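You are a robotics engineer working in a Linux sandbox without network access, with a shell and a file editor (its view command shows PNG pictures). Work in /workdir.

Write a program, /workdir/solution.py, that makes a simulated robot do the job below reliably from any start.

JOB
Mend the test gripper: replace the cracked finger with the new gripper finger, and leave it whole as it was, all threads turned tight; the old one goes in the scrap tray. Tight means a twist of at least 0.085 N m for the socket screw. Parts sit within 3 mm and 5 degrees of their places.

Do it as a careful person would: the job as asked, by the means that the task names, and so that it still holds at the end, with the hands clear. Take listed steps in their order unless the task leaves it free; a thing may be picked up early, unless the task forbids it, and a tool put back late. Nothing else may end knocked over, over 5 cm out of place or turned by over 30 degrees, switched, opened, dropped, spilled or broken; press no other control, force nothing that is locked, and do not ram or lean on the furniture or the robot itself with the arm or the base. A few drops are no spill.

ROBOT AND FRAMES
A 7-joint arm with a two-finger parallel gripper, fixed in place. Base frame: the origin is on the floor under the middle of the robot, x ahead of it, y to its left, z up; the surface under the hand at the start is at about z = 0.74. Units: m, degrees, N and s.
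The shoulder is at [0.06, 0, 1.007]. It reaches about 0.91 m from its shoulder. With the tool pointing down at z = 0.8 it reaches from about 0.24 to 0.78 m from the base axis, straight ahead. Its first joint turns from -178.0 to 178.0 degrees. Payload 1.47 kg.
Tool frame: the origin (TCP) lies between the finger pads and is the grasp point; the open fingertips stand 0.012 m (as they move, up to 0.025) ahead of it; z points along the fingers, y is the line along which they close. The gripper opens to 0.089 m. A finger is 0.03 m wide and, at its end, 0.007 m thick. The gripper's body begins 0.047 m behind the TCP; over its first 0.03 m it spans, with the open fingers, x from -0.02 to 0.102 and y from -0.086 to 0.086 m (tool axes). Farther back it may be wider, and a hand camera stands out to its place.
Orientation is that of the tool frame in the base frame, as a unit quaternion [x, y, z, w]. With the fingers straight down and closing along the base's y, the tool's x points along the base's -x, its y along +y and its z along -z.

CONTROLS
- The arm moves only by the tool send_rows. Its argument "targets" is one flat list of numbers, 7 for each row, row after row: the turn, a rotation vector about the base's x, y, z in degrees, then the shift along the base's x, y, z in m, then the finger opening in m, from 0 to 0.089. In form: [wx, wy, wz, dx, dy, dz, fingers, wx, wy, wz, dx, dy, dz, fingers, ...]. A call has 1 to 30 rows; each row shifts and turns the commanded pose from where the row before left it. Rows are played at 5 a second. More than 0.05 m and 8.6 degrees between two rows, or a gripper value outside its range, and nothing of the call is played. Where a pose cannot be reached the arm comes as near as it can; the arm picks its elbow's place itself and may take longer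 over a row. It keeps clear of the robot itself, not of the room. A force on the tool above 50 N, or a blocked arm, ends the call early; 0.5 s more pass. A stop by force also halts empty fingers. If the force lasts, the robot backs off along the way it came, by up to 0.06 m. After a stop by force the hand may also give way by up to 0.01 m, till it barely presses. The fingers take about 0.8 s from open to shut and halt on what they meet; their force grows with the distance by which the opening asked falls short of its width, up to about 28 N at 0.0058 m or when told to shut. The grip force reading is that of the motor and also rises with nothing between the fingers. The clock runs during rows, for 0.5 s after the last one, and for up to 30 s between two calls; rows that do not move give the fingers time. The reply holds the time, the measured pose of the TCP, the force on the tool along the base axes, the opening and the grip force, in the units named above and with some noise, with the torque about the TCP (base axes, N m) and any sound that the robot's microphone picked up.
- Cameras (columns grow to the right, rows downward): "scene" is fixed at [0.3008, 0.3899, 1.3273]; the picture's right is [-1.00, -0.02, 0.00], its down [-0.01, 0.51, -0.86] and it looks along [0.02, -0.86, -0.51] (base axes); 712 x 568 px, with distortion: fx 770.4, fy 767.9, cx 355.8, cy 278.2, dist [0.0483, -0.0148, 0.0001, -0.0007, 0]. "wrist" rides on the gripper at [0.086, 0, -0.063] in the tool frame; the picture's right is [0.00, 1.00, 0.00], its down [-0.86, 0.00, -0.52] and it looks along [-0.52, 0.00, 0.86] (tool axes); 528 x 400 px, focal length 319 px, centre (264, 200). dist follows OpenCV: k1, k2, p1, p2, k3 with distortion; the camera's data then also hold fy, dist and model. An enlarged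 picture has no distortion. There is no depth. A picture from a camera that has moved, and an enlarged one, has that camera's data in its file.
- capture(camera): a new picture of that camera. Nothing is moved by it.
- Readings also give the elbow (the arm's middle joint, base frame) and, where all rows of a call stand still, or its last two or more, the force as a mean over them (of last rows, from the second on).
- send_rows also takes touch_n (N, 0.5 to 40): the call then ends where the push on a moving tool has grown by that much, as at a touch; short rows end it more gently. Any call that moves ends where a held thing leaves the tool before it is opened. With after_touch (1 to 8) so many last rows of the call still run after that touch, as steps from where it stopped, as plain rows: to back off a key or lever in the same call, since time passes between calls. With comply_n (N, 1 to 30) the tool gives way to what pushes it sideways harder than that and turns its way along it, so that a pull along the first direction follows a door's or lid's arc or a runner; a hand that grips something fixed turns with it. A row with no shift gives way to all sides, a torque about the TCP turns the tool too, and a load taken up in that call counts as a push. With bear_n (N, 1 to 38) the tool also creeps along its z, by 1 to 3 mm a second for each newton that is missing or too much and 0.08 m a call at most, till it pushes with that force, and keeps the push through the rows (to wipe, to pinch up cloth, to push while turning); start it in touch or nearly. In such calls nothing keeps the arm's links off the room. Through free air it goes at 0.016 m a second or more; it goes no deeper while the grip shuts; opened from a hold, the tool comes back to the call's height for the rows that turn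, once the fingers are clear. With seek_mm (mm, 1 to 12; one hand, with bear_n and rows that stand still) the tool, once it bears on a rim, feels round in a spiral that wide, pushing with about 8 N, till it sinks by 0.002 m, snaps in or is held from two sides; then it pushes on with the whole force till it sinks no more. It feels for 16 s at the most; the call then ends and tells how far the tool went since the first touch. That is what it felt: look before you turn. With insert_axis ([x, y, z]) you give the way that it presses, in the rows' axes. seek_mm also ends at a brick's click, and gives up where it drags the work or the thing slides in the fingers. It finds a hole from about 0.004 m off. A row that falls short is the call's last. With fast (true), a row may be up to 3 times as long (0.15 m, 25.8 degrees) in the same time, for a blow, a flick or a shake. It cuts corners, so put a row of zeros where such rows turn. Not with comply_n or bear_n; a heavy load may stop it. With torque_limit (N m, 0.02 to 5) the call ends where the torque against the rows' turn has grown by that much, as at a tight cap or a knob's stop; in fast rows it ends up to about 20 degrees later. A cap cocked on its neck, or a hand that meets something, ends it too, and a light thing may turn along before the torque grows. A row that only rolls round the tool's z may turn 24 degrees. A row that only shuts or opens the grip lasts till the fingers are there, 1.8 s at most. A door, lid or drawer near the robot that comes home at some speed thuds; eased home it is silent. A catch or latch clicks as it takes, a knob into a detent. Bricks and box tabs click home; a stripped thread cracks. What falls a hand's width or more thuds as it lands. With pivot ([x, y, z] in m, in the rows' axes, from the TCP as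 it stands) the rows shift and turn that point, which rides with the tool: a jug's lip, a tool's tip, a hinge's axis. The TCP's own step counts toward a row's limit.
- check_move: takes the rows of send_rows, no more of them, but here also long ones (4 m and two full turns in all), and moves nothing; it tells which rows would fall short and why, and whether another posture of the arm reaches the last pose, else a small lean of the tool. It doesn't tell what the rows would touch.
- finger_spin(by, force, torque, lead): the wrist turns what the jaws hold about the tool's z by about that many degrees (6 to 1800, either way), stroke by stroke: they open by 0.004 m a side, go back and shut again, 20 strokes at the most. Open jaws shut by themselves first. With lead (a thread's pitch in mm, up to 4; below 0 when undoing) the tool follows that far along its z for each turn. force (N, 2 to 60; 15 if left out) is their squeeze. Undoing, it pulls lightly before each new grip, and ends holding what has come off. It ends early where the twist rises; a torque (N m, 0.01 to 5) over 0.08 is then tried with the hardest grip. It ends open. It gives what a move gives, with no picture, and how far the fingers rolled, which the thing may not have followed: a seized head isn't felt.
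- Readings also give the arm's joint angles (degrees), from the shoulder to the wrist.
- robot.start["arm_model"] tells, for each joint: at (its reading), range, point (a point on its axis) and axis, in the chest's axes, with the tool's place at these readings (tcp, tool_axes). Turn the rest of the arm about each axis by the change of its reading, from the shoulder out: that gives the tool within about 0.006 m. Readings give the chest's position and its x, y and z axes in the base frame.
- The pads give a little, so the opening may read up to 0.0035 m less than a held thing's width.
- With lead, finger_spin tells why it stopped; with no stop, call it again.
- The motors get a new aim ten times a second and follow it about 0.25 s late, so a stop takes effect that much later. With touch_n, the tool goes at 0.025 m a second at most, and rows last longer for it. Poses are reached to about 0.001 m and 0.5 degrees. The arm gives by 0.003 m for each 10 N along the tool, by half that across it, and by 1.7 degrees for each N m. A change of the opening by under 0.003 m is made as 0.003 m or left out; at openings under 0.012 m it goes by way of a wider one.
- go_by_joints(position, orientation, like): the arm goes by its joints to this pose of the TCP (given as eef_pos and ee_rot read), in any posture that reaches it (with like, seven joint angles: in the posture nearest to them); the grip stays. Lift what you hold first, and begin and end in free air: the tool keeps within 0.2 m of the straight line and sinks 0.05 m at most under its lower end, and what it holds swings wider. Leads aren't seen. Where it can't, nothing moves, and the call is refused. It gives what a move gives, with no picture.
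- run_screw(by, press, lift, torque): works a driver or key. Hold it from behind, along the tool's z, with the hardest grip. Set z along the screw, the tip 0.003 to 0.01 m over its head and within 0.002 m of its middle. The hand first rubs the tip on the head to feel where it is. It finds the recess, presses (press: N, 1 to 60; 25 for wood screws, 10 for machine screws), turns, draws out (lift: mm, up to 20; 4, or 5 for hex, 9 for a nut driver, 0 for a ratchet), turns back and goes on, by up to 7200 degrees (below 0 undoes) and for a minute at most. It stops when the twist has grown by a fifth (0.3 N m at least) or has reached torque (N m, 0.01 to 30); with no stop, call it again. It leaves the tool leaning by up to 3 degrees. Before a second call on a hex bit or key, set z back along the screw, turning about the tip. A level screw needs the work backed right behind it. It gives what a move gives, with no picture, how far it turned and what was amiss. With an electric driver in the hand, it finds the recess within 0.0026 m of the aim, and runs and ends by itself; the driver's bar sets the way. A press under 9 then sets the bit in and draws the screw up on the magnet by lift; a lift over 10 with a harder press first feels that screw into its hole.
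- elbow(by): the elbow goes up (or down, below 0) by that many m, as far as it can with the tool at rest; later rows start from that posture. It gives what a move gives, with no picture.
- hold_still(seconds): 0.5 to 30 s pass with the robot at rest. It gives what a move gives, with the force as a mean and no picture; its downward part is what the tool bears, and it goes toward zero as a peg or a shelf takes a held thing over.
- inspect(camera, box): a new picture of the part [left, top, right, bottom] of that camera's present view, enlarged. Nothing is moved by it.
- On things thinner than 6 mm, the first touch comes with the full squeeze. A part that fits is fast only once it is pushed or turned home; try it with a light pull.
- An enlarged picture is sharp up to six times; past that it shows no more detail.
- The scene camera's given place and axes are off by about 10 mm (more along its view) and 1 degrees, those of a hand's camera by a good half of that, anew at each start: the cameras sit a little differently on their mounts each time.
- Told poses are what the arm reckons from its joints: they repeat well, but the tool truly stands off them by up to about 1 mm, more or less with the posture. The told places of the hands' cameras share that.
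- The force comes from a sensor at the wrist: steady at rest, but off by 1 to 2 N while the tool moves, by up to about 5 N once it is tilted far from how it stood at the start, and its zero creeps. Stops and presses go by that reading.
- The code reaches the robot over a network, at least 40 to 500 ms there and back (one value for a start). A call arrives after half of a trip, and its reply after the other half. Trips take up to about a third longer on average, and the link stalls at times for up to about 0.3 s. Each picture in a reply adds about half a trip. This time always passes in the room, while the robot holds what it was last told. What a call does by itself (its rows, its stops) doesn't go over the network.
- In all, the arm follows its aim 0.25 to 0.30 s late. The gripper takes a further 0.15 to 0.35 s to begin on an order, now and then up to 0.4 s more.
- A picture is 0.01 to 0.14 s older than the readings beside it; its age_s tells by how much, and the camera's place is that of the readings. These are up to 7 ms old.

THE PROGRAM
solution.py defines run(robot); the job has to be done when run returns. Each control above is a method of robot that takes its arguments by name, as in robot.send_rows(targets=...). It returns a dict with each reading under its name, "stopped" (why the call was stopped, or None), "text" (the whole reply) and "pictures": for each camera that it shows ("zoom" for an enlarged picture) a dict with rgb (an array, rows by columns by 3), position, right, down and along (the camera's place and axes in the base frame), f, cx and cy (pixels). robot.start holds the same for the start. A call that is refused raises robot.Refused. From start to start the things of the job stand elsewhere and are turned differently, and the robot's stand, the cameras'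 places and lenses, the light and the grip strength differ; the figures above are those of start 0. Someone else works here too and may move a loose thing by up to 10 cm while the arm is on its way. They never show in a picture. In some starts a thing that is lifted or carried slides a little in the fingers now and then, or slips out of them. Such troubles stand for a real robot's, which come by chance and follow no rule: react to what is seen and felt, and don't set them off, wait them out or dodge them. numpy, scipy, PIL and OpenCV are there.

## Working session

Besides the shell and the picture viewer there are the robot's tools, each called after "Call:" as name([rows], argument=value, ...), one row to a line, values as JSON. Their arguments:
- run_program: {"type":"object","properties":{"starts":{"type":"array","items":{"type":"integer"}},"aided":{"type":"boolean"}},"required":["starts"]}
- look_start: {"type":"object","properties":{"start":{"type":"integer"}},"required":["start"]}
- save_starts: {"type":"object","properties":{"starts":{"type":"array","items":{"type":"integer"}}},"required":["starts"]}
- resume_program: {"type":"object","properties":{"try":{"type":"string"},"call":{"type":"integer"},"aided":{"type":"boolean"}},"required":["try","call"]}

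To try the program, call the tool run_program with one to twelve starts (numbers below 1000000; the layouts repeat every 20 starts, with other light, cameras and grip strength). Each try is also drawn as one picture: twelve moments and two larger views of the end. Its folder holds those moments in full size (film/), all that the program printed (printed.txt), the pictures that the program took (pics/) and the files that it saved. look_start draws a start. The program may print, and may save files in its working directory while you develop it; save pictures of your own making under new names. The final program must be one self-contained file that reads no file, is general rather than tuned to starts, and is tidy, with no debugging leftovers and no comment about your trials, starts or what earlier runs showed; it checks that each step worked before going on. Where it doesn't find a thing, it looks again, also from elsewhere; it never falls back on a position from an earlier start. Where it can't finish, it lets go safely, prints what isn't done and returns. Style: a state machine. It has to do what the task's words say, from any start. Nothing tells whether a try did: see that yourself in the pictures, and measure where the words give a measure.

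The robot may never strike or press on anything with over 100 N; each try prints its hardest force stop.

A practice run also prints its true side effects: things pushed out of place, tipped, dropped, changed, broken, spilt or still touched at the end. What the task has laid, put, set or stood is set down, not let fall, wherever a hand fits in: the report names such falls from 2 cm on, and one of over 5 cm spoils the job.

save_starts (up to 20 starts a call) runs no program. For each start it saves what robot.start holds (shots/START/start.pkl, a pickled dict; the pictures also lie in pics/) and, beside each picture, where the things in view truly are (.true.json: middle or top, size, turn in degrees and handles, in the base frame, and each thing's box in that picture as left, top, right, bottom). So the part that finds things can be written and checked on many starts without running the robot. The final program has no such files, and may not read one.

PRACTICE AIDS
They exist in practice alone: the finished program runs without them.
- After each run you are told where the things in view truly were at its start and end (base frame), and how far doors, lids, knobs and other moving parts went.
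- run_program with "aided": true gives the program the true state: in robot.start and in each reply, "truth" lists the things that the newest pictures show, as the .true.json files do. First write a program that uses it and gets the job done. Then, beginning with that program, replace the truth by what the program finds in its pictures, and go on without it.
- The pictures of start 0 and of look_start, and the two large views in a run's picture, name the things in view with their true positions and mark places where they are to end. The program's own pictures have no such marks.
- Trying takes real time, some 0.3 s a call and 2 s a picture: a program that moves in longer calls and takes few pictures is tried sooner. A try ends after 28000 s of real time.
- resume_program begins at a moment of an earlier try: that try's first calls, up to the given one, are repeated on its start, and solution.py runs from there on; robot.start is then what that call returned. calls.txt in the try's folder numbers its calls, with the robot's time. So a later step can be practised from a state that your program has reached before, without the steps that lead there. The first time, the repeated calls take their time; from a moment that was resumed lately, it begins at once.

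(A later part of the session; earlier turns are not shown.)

```bash
cd /workdir; ls runs | tail -15; wc -l src/*.py; cat dev/build.sh; cat runs/049_start17/notes.txt | head -150
```

```text
048_start46
048_start55
048_start9
049_start103
049_start107
049_start17
049_start41
049_start45
049_start47
049_start5
049_start65
049_start76
049_start96
049_start97
049_start98
    68 src/a_head.py
   128 src/b_base.py
    52 src/c_cal.py
   172 src/d_fit.py
   129 src/e_shapes.py
    70 src/f_find.py
   215 src/g_arm.py
   505 src/h_place.py
    99 src/h_zgrips.py
   170 src/i_key.py
   594 src/j_job.py
  2202 total
#!/bin/bash
# build.sh [final]
cd /workdir
python3 - "$1" <<'P'
import glob,sys
s='\n\n'.join(open(f).read().strip('\n')+'\n' for f in sorted(glob.glob('src/*.py')))
if sys.argv[1]!='final': s+=open('dev/tail.py').read()
open('solution.py','w').write(s); compile(s,'solution.py','exec'); print(len(s.split('\n')),'lines')
P
[0 t0] FIND_GRIPPER
[1 t0]   search bench 0.81
[11 t17]   search bench 0.82
[11 t17] CALIBRATE
[27 t41]   cal [-12.9, -0.1, 3.0, 3.0, -1.8, 13.5] worst 0.2 z 792.9
[27 t41] SURVEY
[33 t50]   search red 0.93
[33 t50]    find the scrap tray [-22.7, 204.8, 0.0] y-0.4 q[np.float64(0.91), np.float64(0.82)]
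[33 t50]   search cream 0.88
[33 t50]    find the key's block [98.0, -148.3, 0.0] y-91.4 q[np.float64(0.82), np.float64(0.94)]
[33 t50]   search blue 0.97
[33 t50]    find the new finger [-117.5, -203.7, 0.0] y-29.9 q[np.float64(0.94), np.float64(0.96)]
[39 t64] TAKE_KEY
[42 t69]    confirm the key's block [98.9, -149.7, 0.0] y-91.7 q0.93
[43 t69]    see_standing_key lean [-1.9, 0.3] s0.97 q1.00 true tilt None
[49 t77]    take the hex key hold [-0.5, 0.0, 92.4] [0.1, -0.0] pitch 2 
[50 t78] UNDO
[53 t81]    fit_held [0.4, -0.4, 92.7] was [-0.5, 0.0, 92.4] lean [-0.3, -0.0] q0.95 
[55 t86]    gauge_key [0.6, -0.4, 92.4]
[57 t88]    aim [-12.9, 0.1, 44.0] q0.99
[63 t96]    swing -75 stiff True tip [0.5, -0.4, -4.0] F[0.6, 0.3, 0.5]
[66 t99]    see_standing_key lean [0.0, -0.1] s0.97 q0.99 true tilt None
[70 t106]    stroke stiff False turned 216 tip [-0.3, 0.1, 0.2] F[-1.6, 0.9, 4.3] T-0.02
[74 t113]    see_standing_key lean [-0.6, -0.8] s0.97 q0.97 true tilt None
[77 t121]    stroke stiff False turned 579 tip [0.1, -0.4, -0.2] F[-0.5, -1.9, 4.1] T-0.01
[81 t128]    see_standing_key lean [-0.6, -0.4] s0.97 q0.98 true tilt None
[84 t135]    stroke stiff False turned 942 tip [0.1, -0.5, -0.1] F[-0.8, -1.6, 4.3] T-0.02
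[88 t142]    see_standing_key lean [-0.7, -0.1] s0.97 q0.93 true tilt None
[91 t150]    stroke stiff False turned 1303 tip [0.2, -0.4, -0.5] F[-0.8, -1.7, 4.6] T0.0
[95 t157]    see_standing_key lean [-0.5, -0.1] s0.97 q0.93 true tilt None
[98 t165]    stroke stiff False turned 1664 tip [0.3, -0.3, -0.0] F[-0.2, -1.1, 2.9] T0.0
[99 t165]    see_key_lean lean [0.6, 0.0] 
[100 t166] UNDO
[105 t178]    fit_held [0.5, 0.2, 92.1] was [-0.1, -0.0, 92.2] lean [0.1, 0.0] q0.93 
[107 t183]    gauge_key [0.4, 0.2, 92.4]
[109 t184]    aim [-12.9, -0.1, 48.6] q0.94
[116 t193]    swing 75 stiff False tip [0.3, -0.3, -3.8] F[-0.2, -0.5, 2.6]
[117 t195]    swing 40 stiff False tip [-0.0, 0.1, -3.9] F[-0.4, 0.0, 3.5]
[118 t201]    swing 186 stiff False tip [-0.5, 0.4, -4.0] F[-0.2, -0.6, 3.0]
[119 t201]    see_key_lean lean [0.1, 0.0] 
[120 t202] UNDO
[123 t204]    fit_held [0.5, 0.3, 92.2] was [0.4, 0.2, 92.4] lean [-0.1, -0.0] q1.00 
[125 t209]    gauge_key [0.4, 0.3, 92.4]
[127 t211]    aim [13.2, -0.4, 44.0] q0.99
[131 t217]    swing -75 stiff False tip [0.4, -0.0, -3.7] F[-0.8, 0.4, 4.3]
[132 t218]    swing -40 stiff True tip [0.5, -0.2, -3.7] F[0.3, 0.5, 0.6]
[136 t223]    see_standing_key lean [0.1, 0.1] s0.97 q0.95 true tilt None
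[139 t230]    stroke stiff False turned 287 tip [-0.3, -0.5, -0.2] F[-0.9, -0.3, 4.5] T-0.02
[143 t237]    see_standing_key lean [-0.3, 0.4] s0.97 q0.88 true tilt None
[146 t244]    stroke stiff False turned 650 tip [-0.1, -0.2, -0.1] F[0.2, -1.5, 2.6] T-0.01
[150 t251]    see_standing_key lean [-0.6, -0.1] s0.97 q0.89 true tilt None
[153 t258]    stroke stiff False turned 1013 tip [0.0, -0.4, -0.2] F[-0.6, 0.2, 2.7] T-0.01
[157 t265]    see_standing_key lean [-0.6, -0.1] s0.97 q0.89 true tilt None
[160 t273]    stroke stiff False turned 1375 tip [-0.1, -0.4, -0.3] F[0.1, -1.1, 2.3] T0.0
[164 t279]    see_standing_key lean [0.0, 0.3] s0.97 q0.88 true tilt None
[167 t285]    stroke stiff False turned 1556 tip [-0.2, 0.2, -0.1] F[-2.5, -1.1, 3.8] T-0.01
[171 t290]    see_standing_key lean [-0.4, 0.1] s0.97 q0.87 true tilt None
[174 t297]    stroke stiff False turned 1918 tip [0.5, 0.1, -0.8] F[-0.1, -0.1, 3.5] T0.0
[175 t297]    see_key_lean lean [0.6, 0.0] 
[176 t299] STOW_KEY
[179 t306]    confirm the key's block [98.6, -149.6, 0.0] y-91.9 q0.99
[181 t306]    fit_held [0.0, -0.3, 93.2] was [-0.5, -0.0, 93.2] lean [0.2, -0.1] q0.95 
[186 t313]    probe -9.0
[189 t318] CHECK_THING
[195 t327]    locate the hex key mid [97.4, -176.4, 57.0] up [0.0, -0.01, 1.0] y-1.8 q0.98
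[195 t327]    key_place block
[195 t327] TAKE_SCREW
[206 t349]    measure_screws [[-0.1, -0.1, 4.5], [-0.0, -0.3, 4.6]]  yaw 0.40
[211 t358]    take the front screw hold [-2.7, 0.0, 36.9] [0.2, -0.0] pitch 0 
[212 t360] INSERT_SCREW
[214 t363]    confirm the new finger [-115.6, -204.7, 0.0] y-29.4 q1.00
[215 t363]    fit_held [-3.6, -0.7, 36.9] was [-2.7, 0.0, 36.9] lean [-0.1, -0.0] q0.86 
[218 t369]    probe -11.0
[219 t369]    confirm the new finger [-115.6, -204.7, 0.0] y-29.4 q0.98
[221 t372] CHECK_THING
[227 t382]    locate the front screw mid [-126.4, -198.5, 10.0] up [0.0, 0.0, 1.0] y-29.5 q0.93
[227 t382]    screw_place new finger
[227 t382] TAKE_SCREW
[239 t405]    measure_screws [[-0.1, -0.2, 4.2]]  yaw 0.40
[244 t416]    take the rear screw hold [1.6, -0.0, 38.3] [-0.1, 0.0] pitch 0 
[245 t417] INSERT_SCREW
[247 t421]    confirm the new finger [-115.0, -204.4, 0.0] y-29.4 q0.96
[248 t421]    fit_held [-1.4, 0.2, 38.3] was [1.6, -0.0, 38.3] lean [-0.3, -0.0] q0.56 
[249 t423]    heard: thud
[249 t423] !! Dropped it slipped out of the fingers q0.56 s0.97
[249 t423] EMPTY_HAND
[256 t448] CHECK_THING
[263 t460]    spot the rear screw [-138.3, -226.9, 6.0] y-4 n72
[268 t473]    locate the rear screw mid [-133.3, -224.5, 3.8] up [-0.16, 0.97, 0.17] y-69.7 q0.85
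[268 t473]    screw_place astray
[268 t473] FETCH_STRAY
[273 t506]    take the rear screw hold [-28.5, 0.0, 24.0] [56.5, -0.0] pitch 0 
[280 t521]    lay [-55.2, -239.0, 2.9] y-30
[280 t521] CHECK_THING
[286 t531]    locate the rear screw mid [-49.9, -229.7, 4.7] up [-0.01, -0.99, 0.16] y-30.5 q0.88
[286 t531]    screw_place astray
[286 t531] FETCH_STRAY
[292 t542]    take the rear screw hold [-4.0, -0.0, 40.2] [-20.6, 0.0] pitch 60 
[293 t543] INSERT_SCREW
[296 t550]    confirm the new finger [-115.1, -205.3, 0.0] y-29.2 q0.97
[297 t550]    fit_held [-3.7, -0.5, 40.1] was [-4.0, -0.0, 40.2] lean [-19.5, 0.0] q0.91 
[300 t556]    probe -12.7
[301 t556]    confirm the new finger [-115.1, -205.3, 0.0] y-29.2 q0.97
[303 t558] CHECK_THING
[310 t569]    locate the rear screw mid [-104.5, -211.4, 10.3] up [-0.0, -0.0, 1.0] y75.8 q0.97
[310 t569]    screw_place new finger
[310 t569] TAKE_OLD
[325 t592]    take the cracked finger hold [41.2, 0.0, 31.6] [-0.1, -0.0] pitch 0 
[326 t594] SCRAP_OLD
[328 t597]    confirm the scrap tray [-18.3, 204.6, 0.0] y-1.8 q0.84
[332 t603]    lay [18.8, 201.0, 3.0] y-2
[332 t603] CHECK_THING
[337 t612]    locate the cracked finger mid [-18.5, 204.8, 14.0] up [0.0, -0.01, 1.0] y-1.5 q0.95
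[337 t612]    old_place tray
[337 t612] TAKE_NEW
[343 t624]    confirm the new finger [-115.4, -204.8, 0.0] y-29.1 q0.95
[348 t631]    take the new finger hold [41.0, -0.0, 31.8] [0.0, 0.0] pitch 0 
[349 t632] FIT_NEW
[350 t635] !! Dropped it slipped out of the fingers q0.95 s0.49
[350 t635] CHECK_THING
[355 t644]    spot the new finger [-99.9, -140.5, 9.0] y6 n1
[360 t653] !! Trouble the new finger is not where it seemed to be q0.39 s0.79
[360 t653] CHECK_THING
[365 t692]    spot the new finger [-112.1, -140.2, 6.0] y-2 n12
[370 t702]    locate the new finger mid [-102.7, -134.4, 12.1] up [0.24, 0.97, 0.0] y-1.0 q0.77
[370 t702]    new_place astray
[370 t702] CHECK_THING
[375 t739] !! Trouble the front screw is not where it seemed to be q0.26 s0.35
[375 t739] CHECK_THING
[379 t750]    spot the front screw [-51.3, -132.9, 30.0] y56 n72
[383 t760] !! Trouble the front screw is not where it seemed to be q0.40 s0.87
[383 t760] CHECK_THING
[388 t781]    spot the front screw [-161.3, -137.1, 6.0] y44 n72
[393 t792] !! Trouble the front screw is not where it seemed to be q0.49 s0.89
[393 t792] CHECK_THING
[398 t813]    spot the front screw [-63.0, -137.0, 22.0] y46 n72
[403 t823] !! Trouble the front screw is not where it seemed to be q0.40 s0.86
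[403 t823] CHECK_THING
[408 t844]    spot the front screw [-75.5, -139.4, 14.0] y46 n72
[413 t855] !! Trouble the front screw is not where it seemed to be q0.47 s0.90
[413 t855] CHECK_THING
[418 t877]    spot the front screw [-141.3, -138.1, 54.0] y46 n18
[423 t887] !! Trouble the front screw is not where it seemed to be q0.22 s0.89
[423 t887] CHECK_THING
[428 t908]    spot the front screw [-88.0, -141.8, 54.0] y58 n72
[432 t917] !! Trouble the front screw is not where it seemed to be q0.48 s0.83
[432 t917] CHECK_THING
[437 t941]    spot the front screw [-37.3, -165.5, 14.0] y4 n72
[442 t952]    locate the front screw mid [-32.6, -168.1, 3.4] up [-0.05, 0.97, 0.23] y-101.7 q0.81
[442 t952]    screw_place astray
```

```bash
cd /workdir; sed -n 150,330p runs/049_start17/notes.txt | cut -c1-150; ls runs/049_start17 | head
```

```text
[442 t952]    screw_place astray
[442 t952] CHECK_THING
[446 t974] !! Trouble the rear screw is not where it seemed to be q0.30 s0.84
[446 t974] CHECK_THING
[451 t986]    spot the rear screw [-51.0, -136.5, 22.0] y46 n72
[456 t997] !! Trouble the rear screw is not where it seemed to be q0.43 s0.88
[456 t997] CHECK_THING
[461 t1019]    spot the rear screw [-63.5, -136.4, 22.0] y46 n72
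[466 t1030] !! Trouble the rear screw is not where it seemed to be q0.32 s0.88
[466 t1030] CHECK_THING
[472 t1052]    spot the rear screw [-76.0, -138.8, 14.0] y46 n72
[477 t1063] !! Trouble the rear screw is not where it seemed to be q0.49 s0.86
[477 t1063] CHECK_THING
[483 t1086]    spot the rear screw [-141.0, -137.6, 54.0] y44 n18
[487 t1095] !! Trouble the rear screw is not where it seemed to be q0.21 s0.88
[487 t1095] CHECK_THING
[492 t1116]    spot the rear screw [-87.7, -142.1, 54.0] y58 n72
[497 t1127] !! Trouble the rear screw is not where it seemed to be q0.49 s0.83
[497 t1127] CHECK_THING
[502 t1150]    spot the rear screw [-100.2, -141.2, 6.0] y46 n72
[513 t1185] !! Trouble the rear screw is not where it seemed to be q0.43 s0.84
[513 t1185] UNWIND
[520 t1213] CHECK_THING
[524 t1218]    spot the rear screw [-98.7, -166.2, 6.0] y58 n72
[529 t1229]    locate the rear screw mid [-104.6, -167.0, 3.1] up [0.08, 0.97, 0.23] y107.5 q0.93
[529 t1229]    screw_place astray
[529 t1229] FETCH_NEW
[535 t1248]    take the new finger hold [68.5, -10.0, 9.3] [0.0, 57.3] pitch 0 
[537 t1252] !! Dropped it slipped out of the fingers q0.93 s0.84
[537 t1252] CHECK_THING
[545 t1265]    spot the new finger [-112.3, -167.3, 22.0] y176 n24
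[550 t1276]    locate the new finger mid [-113.1, -168.1, 10.4] up [0.03, 0.09, -1.0] y-10.6 q0.85
[550 t1276]    new_place astray
[550 t1276] FETCH_NEW
[555 t1302]    take the new finger hold [40.7, -0.0, 11.9] [1.8, 0.0] pitch 0 
[560 t1312]    lay [-43.4, -240.8, 20.8] y-30
[560 t1312] CHECK_THING
[567 t1326] !! Trouble the new finger is not where it seemed to be q0.44 s0.50
[567 t1326] UNWIND
[573 t1367] CHECK_THING
[577 t1372]    spot the new finger [-86.1, -247.7, 14.0] y158 n24
[583 t1386]    locate the new finger mid [-83.0, -241.3, 18.0] up [-0.27, -0.07, -0.96] y-34.7 q0.91
[583 t1386]    new_place astray
[583 t1386] FETCH_NEW
[590 t1410]    take the new finger hold [42.4, 0.0, 23.5] [-15.3, -0.0] pitch 0 
[591 t1412] !! Dropped it slipped out of the fingers q0.91 s0.43
[591 t1412] CHECK_THING
[597 t1422]    spot the new finger [-80.5, -237.6, 22.0] y146 n24
[603 t1436]    locate the new finger mid [-80.7, -236.3, 12.8] up [-0.04, -0.09, -1.0] y-41.5 q0.96
[603 t1436]    new_place astray
[603 t1436] FETCH_NEW
[608 t1451]    take the new finger hold [41.5, 0.0, 14.3] [-2.2, -0.0] pitch 0 
[616 t1466]    lay [-123.7, -195.0, 23.8] y120
[616 t1466] CHECK_THING
[624 t1480] !! Trouble the new finger is not where it seemed to be q0.47 s0.56
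[624 t1480] CHECK_THING
[628 t1518]    spot the new finger [-126.2, -245.9, 6.0] y132 n12
[634 t1532]    locate the new finger mid [-124.3, -237.8, 12.8] up [-0.07, 0.05, -1.0] y115.3 q0.91
[634 t1532]    new_place astray
[634 t1532] FETCH_NEW
[640 t1557]    take the new finger hold [41.5, -0.0, 15.4] [-4.0, 0.0] pitch 0 
[644 t1565] !! Dropped it slipped out of the fingers q0.91 s0.76
[644 t1565] CHECK_THING
[651 t1577]    spot the new finger [-110.6, -222.7, 6.0] y132 n12
[656 t1589]    locate the new finger mid [-118.8, -205.9, 9.0] up [0.0, -0.01, -1.0] y-48.0 q0.91
[656 t1589]    new_place astray
[656 t1589] FETCH_NEW
[662 t1627]    take the new finger hold [41.1, 0.0, 12.7] [0.1, -0.0] pitch 0 
[667 t1636]    lay [-73.4, -240.8, 20.8] y-30
[667 t1636] CHECK_THING
[673 t1650] !! Trouble the new finger is not where it seemed to be q0.46 s0.44
[673 t1650] CHECK_THING
[679 t1690]    spot the new finger [-111.0, -237.7, 30.0] y160 n18
[685 t1704]    locate the new finger mid [-114.7, -242.4, 14.7] up [-0.17, -0.02, -0.99] y-31.0 q0.97
[685 t1704]    new_place astray
[685 t1704] FETCH_NEW
[691 t1718]    take the new finger hold [42.6, 0.0, 18.9] [-9.7, -0.0] pitch 0 
[697 t1729]    lay [-131.0, -237.1, 20.8] y-90
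[697 t1729] CHECK_THING
[702 t1738]    locate the new finger mid [-127.2, -195.6, 12.2] up [0.24, 0.97, 0.01] y-77.8 q0.87
[702 t1738]    new_place astray
[702 t1738] FETCH_NEW
[707 t1758]    take the new finger hold [40.1, -10.0, 12.0] [-0.0, 57.3] pitch 0 
[713 t1770]    lay [-42.9, -224.9, 6.8] y0
[713 t1770] CHECK_THING
[719 t1783] !! Trouble the new finger is not where it seemed to be q0.53 s0.45
[719 t1783] CHECK_THING
[725 t1823]    spot the new finger [-82.5, -243.6, 9.0] y-0 n1
[731 t1835] !! Trouble the new finger is not where it seemed to be q0.46 s0.81
[731 t1835] CHECK_THING
[736 t1874]    spot the new finger [-94.6, -245.6, 6.0] y174 n12
[742 t1887] !! Trouble the new finger is not where it seemed to be q0.54 s0.28
[742 t1887] CHECK_THING
[747 t1926]    spot the new finger [-84.5, -231.5, 30.0] y174 n18
[751 t1936]    locate the new finger mid [-84.3, -238.2, 13.7] up [0.26, 0.97, -0.0] y-2.8 q0.95
[751 t1936]    new_place astray
[751 t1936] FETCH_NEW
[758 t1954]    take the new finger hold [39.4, -10.0, 11.7] [0.0, 57.3] pitch 0 
[763 t1963]    lay [-42.9, -224.9, 6.8] y0
[763 t1963] CHECK_THING
[768 t1976]    locate the new finger mid [-82.0, -220.1, 11.8] up [-0.01, 0.03, 1.0] y2.8 q0.96
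[768 t1976]    new_place bench
[768 t1976] FETCH_STRAY
[775 t2009]    take the front screw hold [-17.5, -0.0, 25.1] [55.8, 0.0] pitch 0 
[781 t2024]    lay [-149.0, -145.2, 2.9] y-60
[781 t2024] CHECK_THING
[786 t2032]    locate the front screw mid [-140.4, -139.7, 3.1] up [0.11, -0.96, 0.27] y-61.9 q0.93
[786 t2032]    screw_place astray
[786 t2032] FETCH_STRAY
[793 t2048]    take the front screw hold [-8.7, -0.0, 40.0] [-9.0, 0.0] pitch 65 
[794 t2049] INSERT_SCREW
[798 t2058]    confirm the new finger [-44.6, -220.7, 0.0] y2.8 q0.99
[799 t2058]    fit_held [-7.2, -0.3, 39.9] was [-8.7, -0.0, 40.0] lean [-8.3, -0.0] q0.93 
[802 t2064]    probe 0.5
[803 t2066]    probe 0.8
[804 t2068]    probe -12.4
[805 t2068]    confirm the new finger [-44.6, -220.7, 0.0] y2.8 q0.95
[807 t2071] CHECK_THING
[813 t2080]    locate the front screw mid [-58.2, -221.5, 10.4] up [-0.0, -0.0, 1.0] y92.7 q0.99
[813 t2080]    screw_place new finger
[813 t2080] FETCH_STRAY
[825 t2099] !! Trouble the fingers did not get hold of the rear screw q0.99 s0.29
[825 t2099] CHECK_THING
[832 t2112] !! Trouble the rear screw is not where it seemed to be q0.00 s0.29
[832 t2112] CHECK_THING
[836 t2123]    spot the rear screw [-171.4, -218.9, 6.0] y4 n72
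[840 t2133]    locate the rear screw mid [-170.7, -212.6, 3.6] up [0.0, 0.99, 0.16] y-16.7 q0.89
[840 t2133]    screw_place astray
[840 t2133] FETCH_STRAY
[846 t2162]    take the rear screw hold [-2.4, 10.5, 22.7] [-0.0, -57.3] pitch 0 
[852 t2173]    lay [-180.4, -170.0, 2.9] y-90
[852 t2173] CHECK_THING
[857 t2182]    locate the rear screw mid [-171.0, -169.6, 2.8] up [0.0, -0.99, 0.17] y-89.5 q0.90
[857 t2182]    screw_place astray
[857 t2182] FETCH_STRAY
[866 t2201]    take the rear screw hold [-6.0, -0.0, 40.2] [-19.9, 0.0] pitch 60 
[867 t2202] INSERT_SCREW
[873 t2215]    confirm the new finger [-44.8, -220.9, 0.0] y2.6 q0.97
[874 t2215]    fit_held [-5.8, -0.0, 40.2] was [-6.0, -0.0, 40.2] lean [-19.6, -0.0] q0.97 
[877 t2221]    probe -12.4
[878 t2221]    confirm the new finger [-44.8, -220.9, 0.0] y2.6 q0.88
[880 t2223] CHECK_THING
[887 t2234]    locate the rear screw mid [-30.8, -220.4, 10.5] up [-0.0, 0.0, 1.0] y92.7 q0.97
[887 t2234]    screw_place new finger
[887 t2234] TAKE_NEW
[895 t2247]    confirm the new finger [-44.5, -220.0, 0.0] y2.7 q0.92
[904 t2259]    take the new finger hold [41.0, -0.0, 32.0] [0.3, 0.0] pitch 0 
[905 t2260] FIT_NEW
[908 t2263]    fit_held [41.1, -0.5, 31.9] was [41.0, -0.0, 32.0] lean [0.5, 0.0] q0.90 
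[920 t2287] CHECK_THING
[925 t2296]    locate the new finger mid [-36.9, 1.9, 37.5] up [0.0, 0.0, 1.0] y0.3 q0.94
[925 t2296]    new_place channel
[925 t2296] CHECK_THING
[929 t2302]    locate the front screw mid [-12.9, -0.4, 38.3] up [0.0, 0.0, 1.0] y0.3 q0.95
[929 t2302]    screw_place started
[929 t2302] CHECK_THING
[933 t2309]    locate the rear screw mid [13.3, -0.6, 38.5] up [0.0, 0.0, 1.0] y0.3 q0.99
[933 t2309]    screw_place started
[933 t2309] TAKE_KEY
[938 t2318]    measure_screws [[0.2, -0.1, 4.7], [0.3, -0.2, 4.7]]  yaw 0.40
[940 t2322]    confirm the key's block [98.9, -149.7, 0.0] y-91.9 q0.89
[941 t2322]    see_standing_key lean [3.0, 0.5] s0.30 q1.00 true tilt None
[946 t2330]    take the hex key hold [-0.2, 0.0, 92.4] [0.2, -0.0] pitch 3 
[947 t2331] TIGHTEN
[949 t2338]    heard: thud
[949 t2338] !! Dropped it slipped out of the fingers q1.00 s0.30
[949 t2338] CHECK_THING
[956 t2352]    spot the hex key [-4.4, -74.9, 6.0] y42 n51
[961 t2365]    locate the hex key mid [-30.7, -43.2, 11.4] up [0.01, 1.0, -0.06] y41.0 q0.97
[961 t2365]    key_place astray
[961 t2365] FETCH_STRAY
[963 t2371]    confirm the key's block [99.0, -149.5, 0.0] y-91.9 q1.00
[971 t2388]    take the hex key hold [27.0, 0.0, 59.2] [-42.8, -0.0] pitch 45 
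[972 t2389] STOW_KEY
[977 t2400]    probe 4.1
[978 t2402]    probe 4.1
[979 t2404]    probe 4.1
[980 t2407]    probe 3.9
[981 t2409]    probe 3.7
[982 t2411]    probe 3.9
[983 t2414]    probe 4.0
calls.txt
film
film.png
log.jsonl
meta.pkl
notes.txt
pics
printed.txt
solution.py
```

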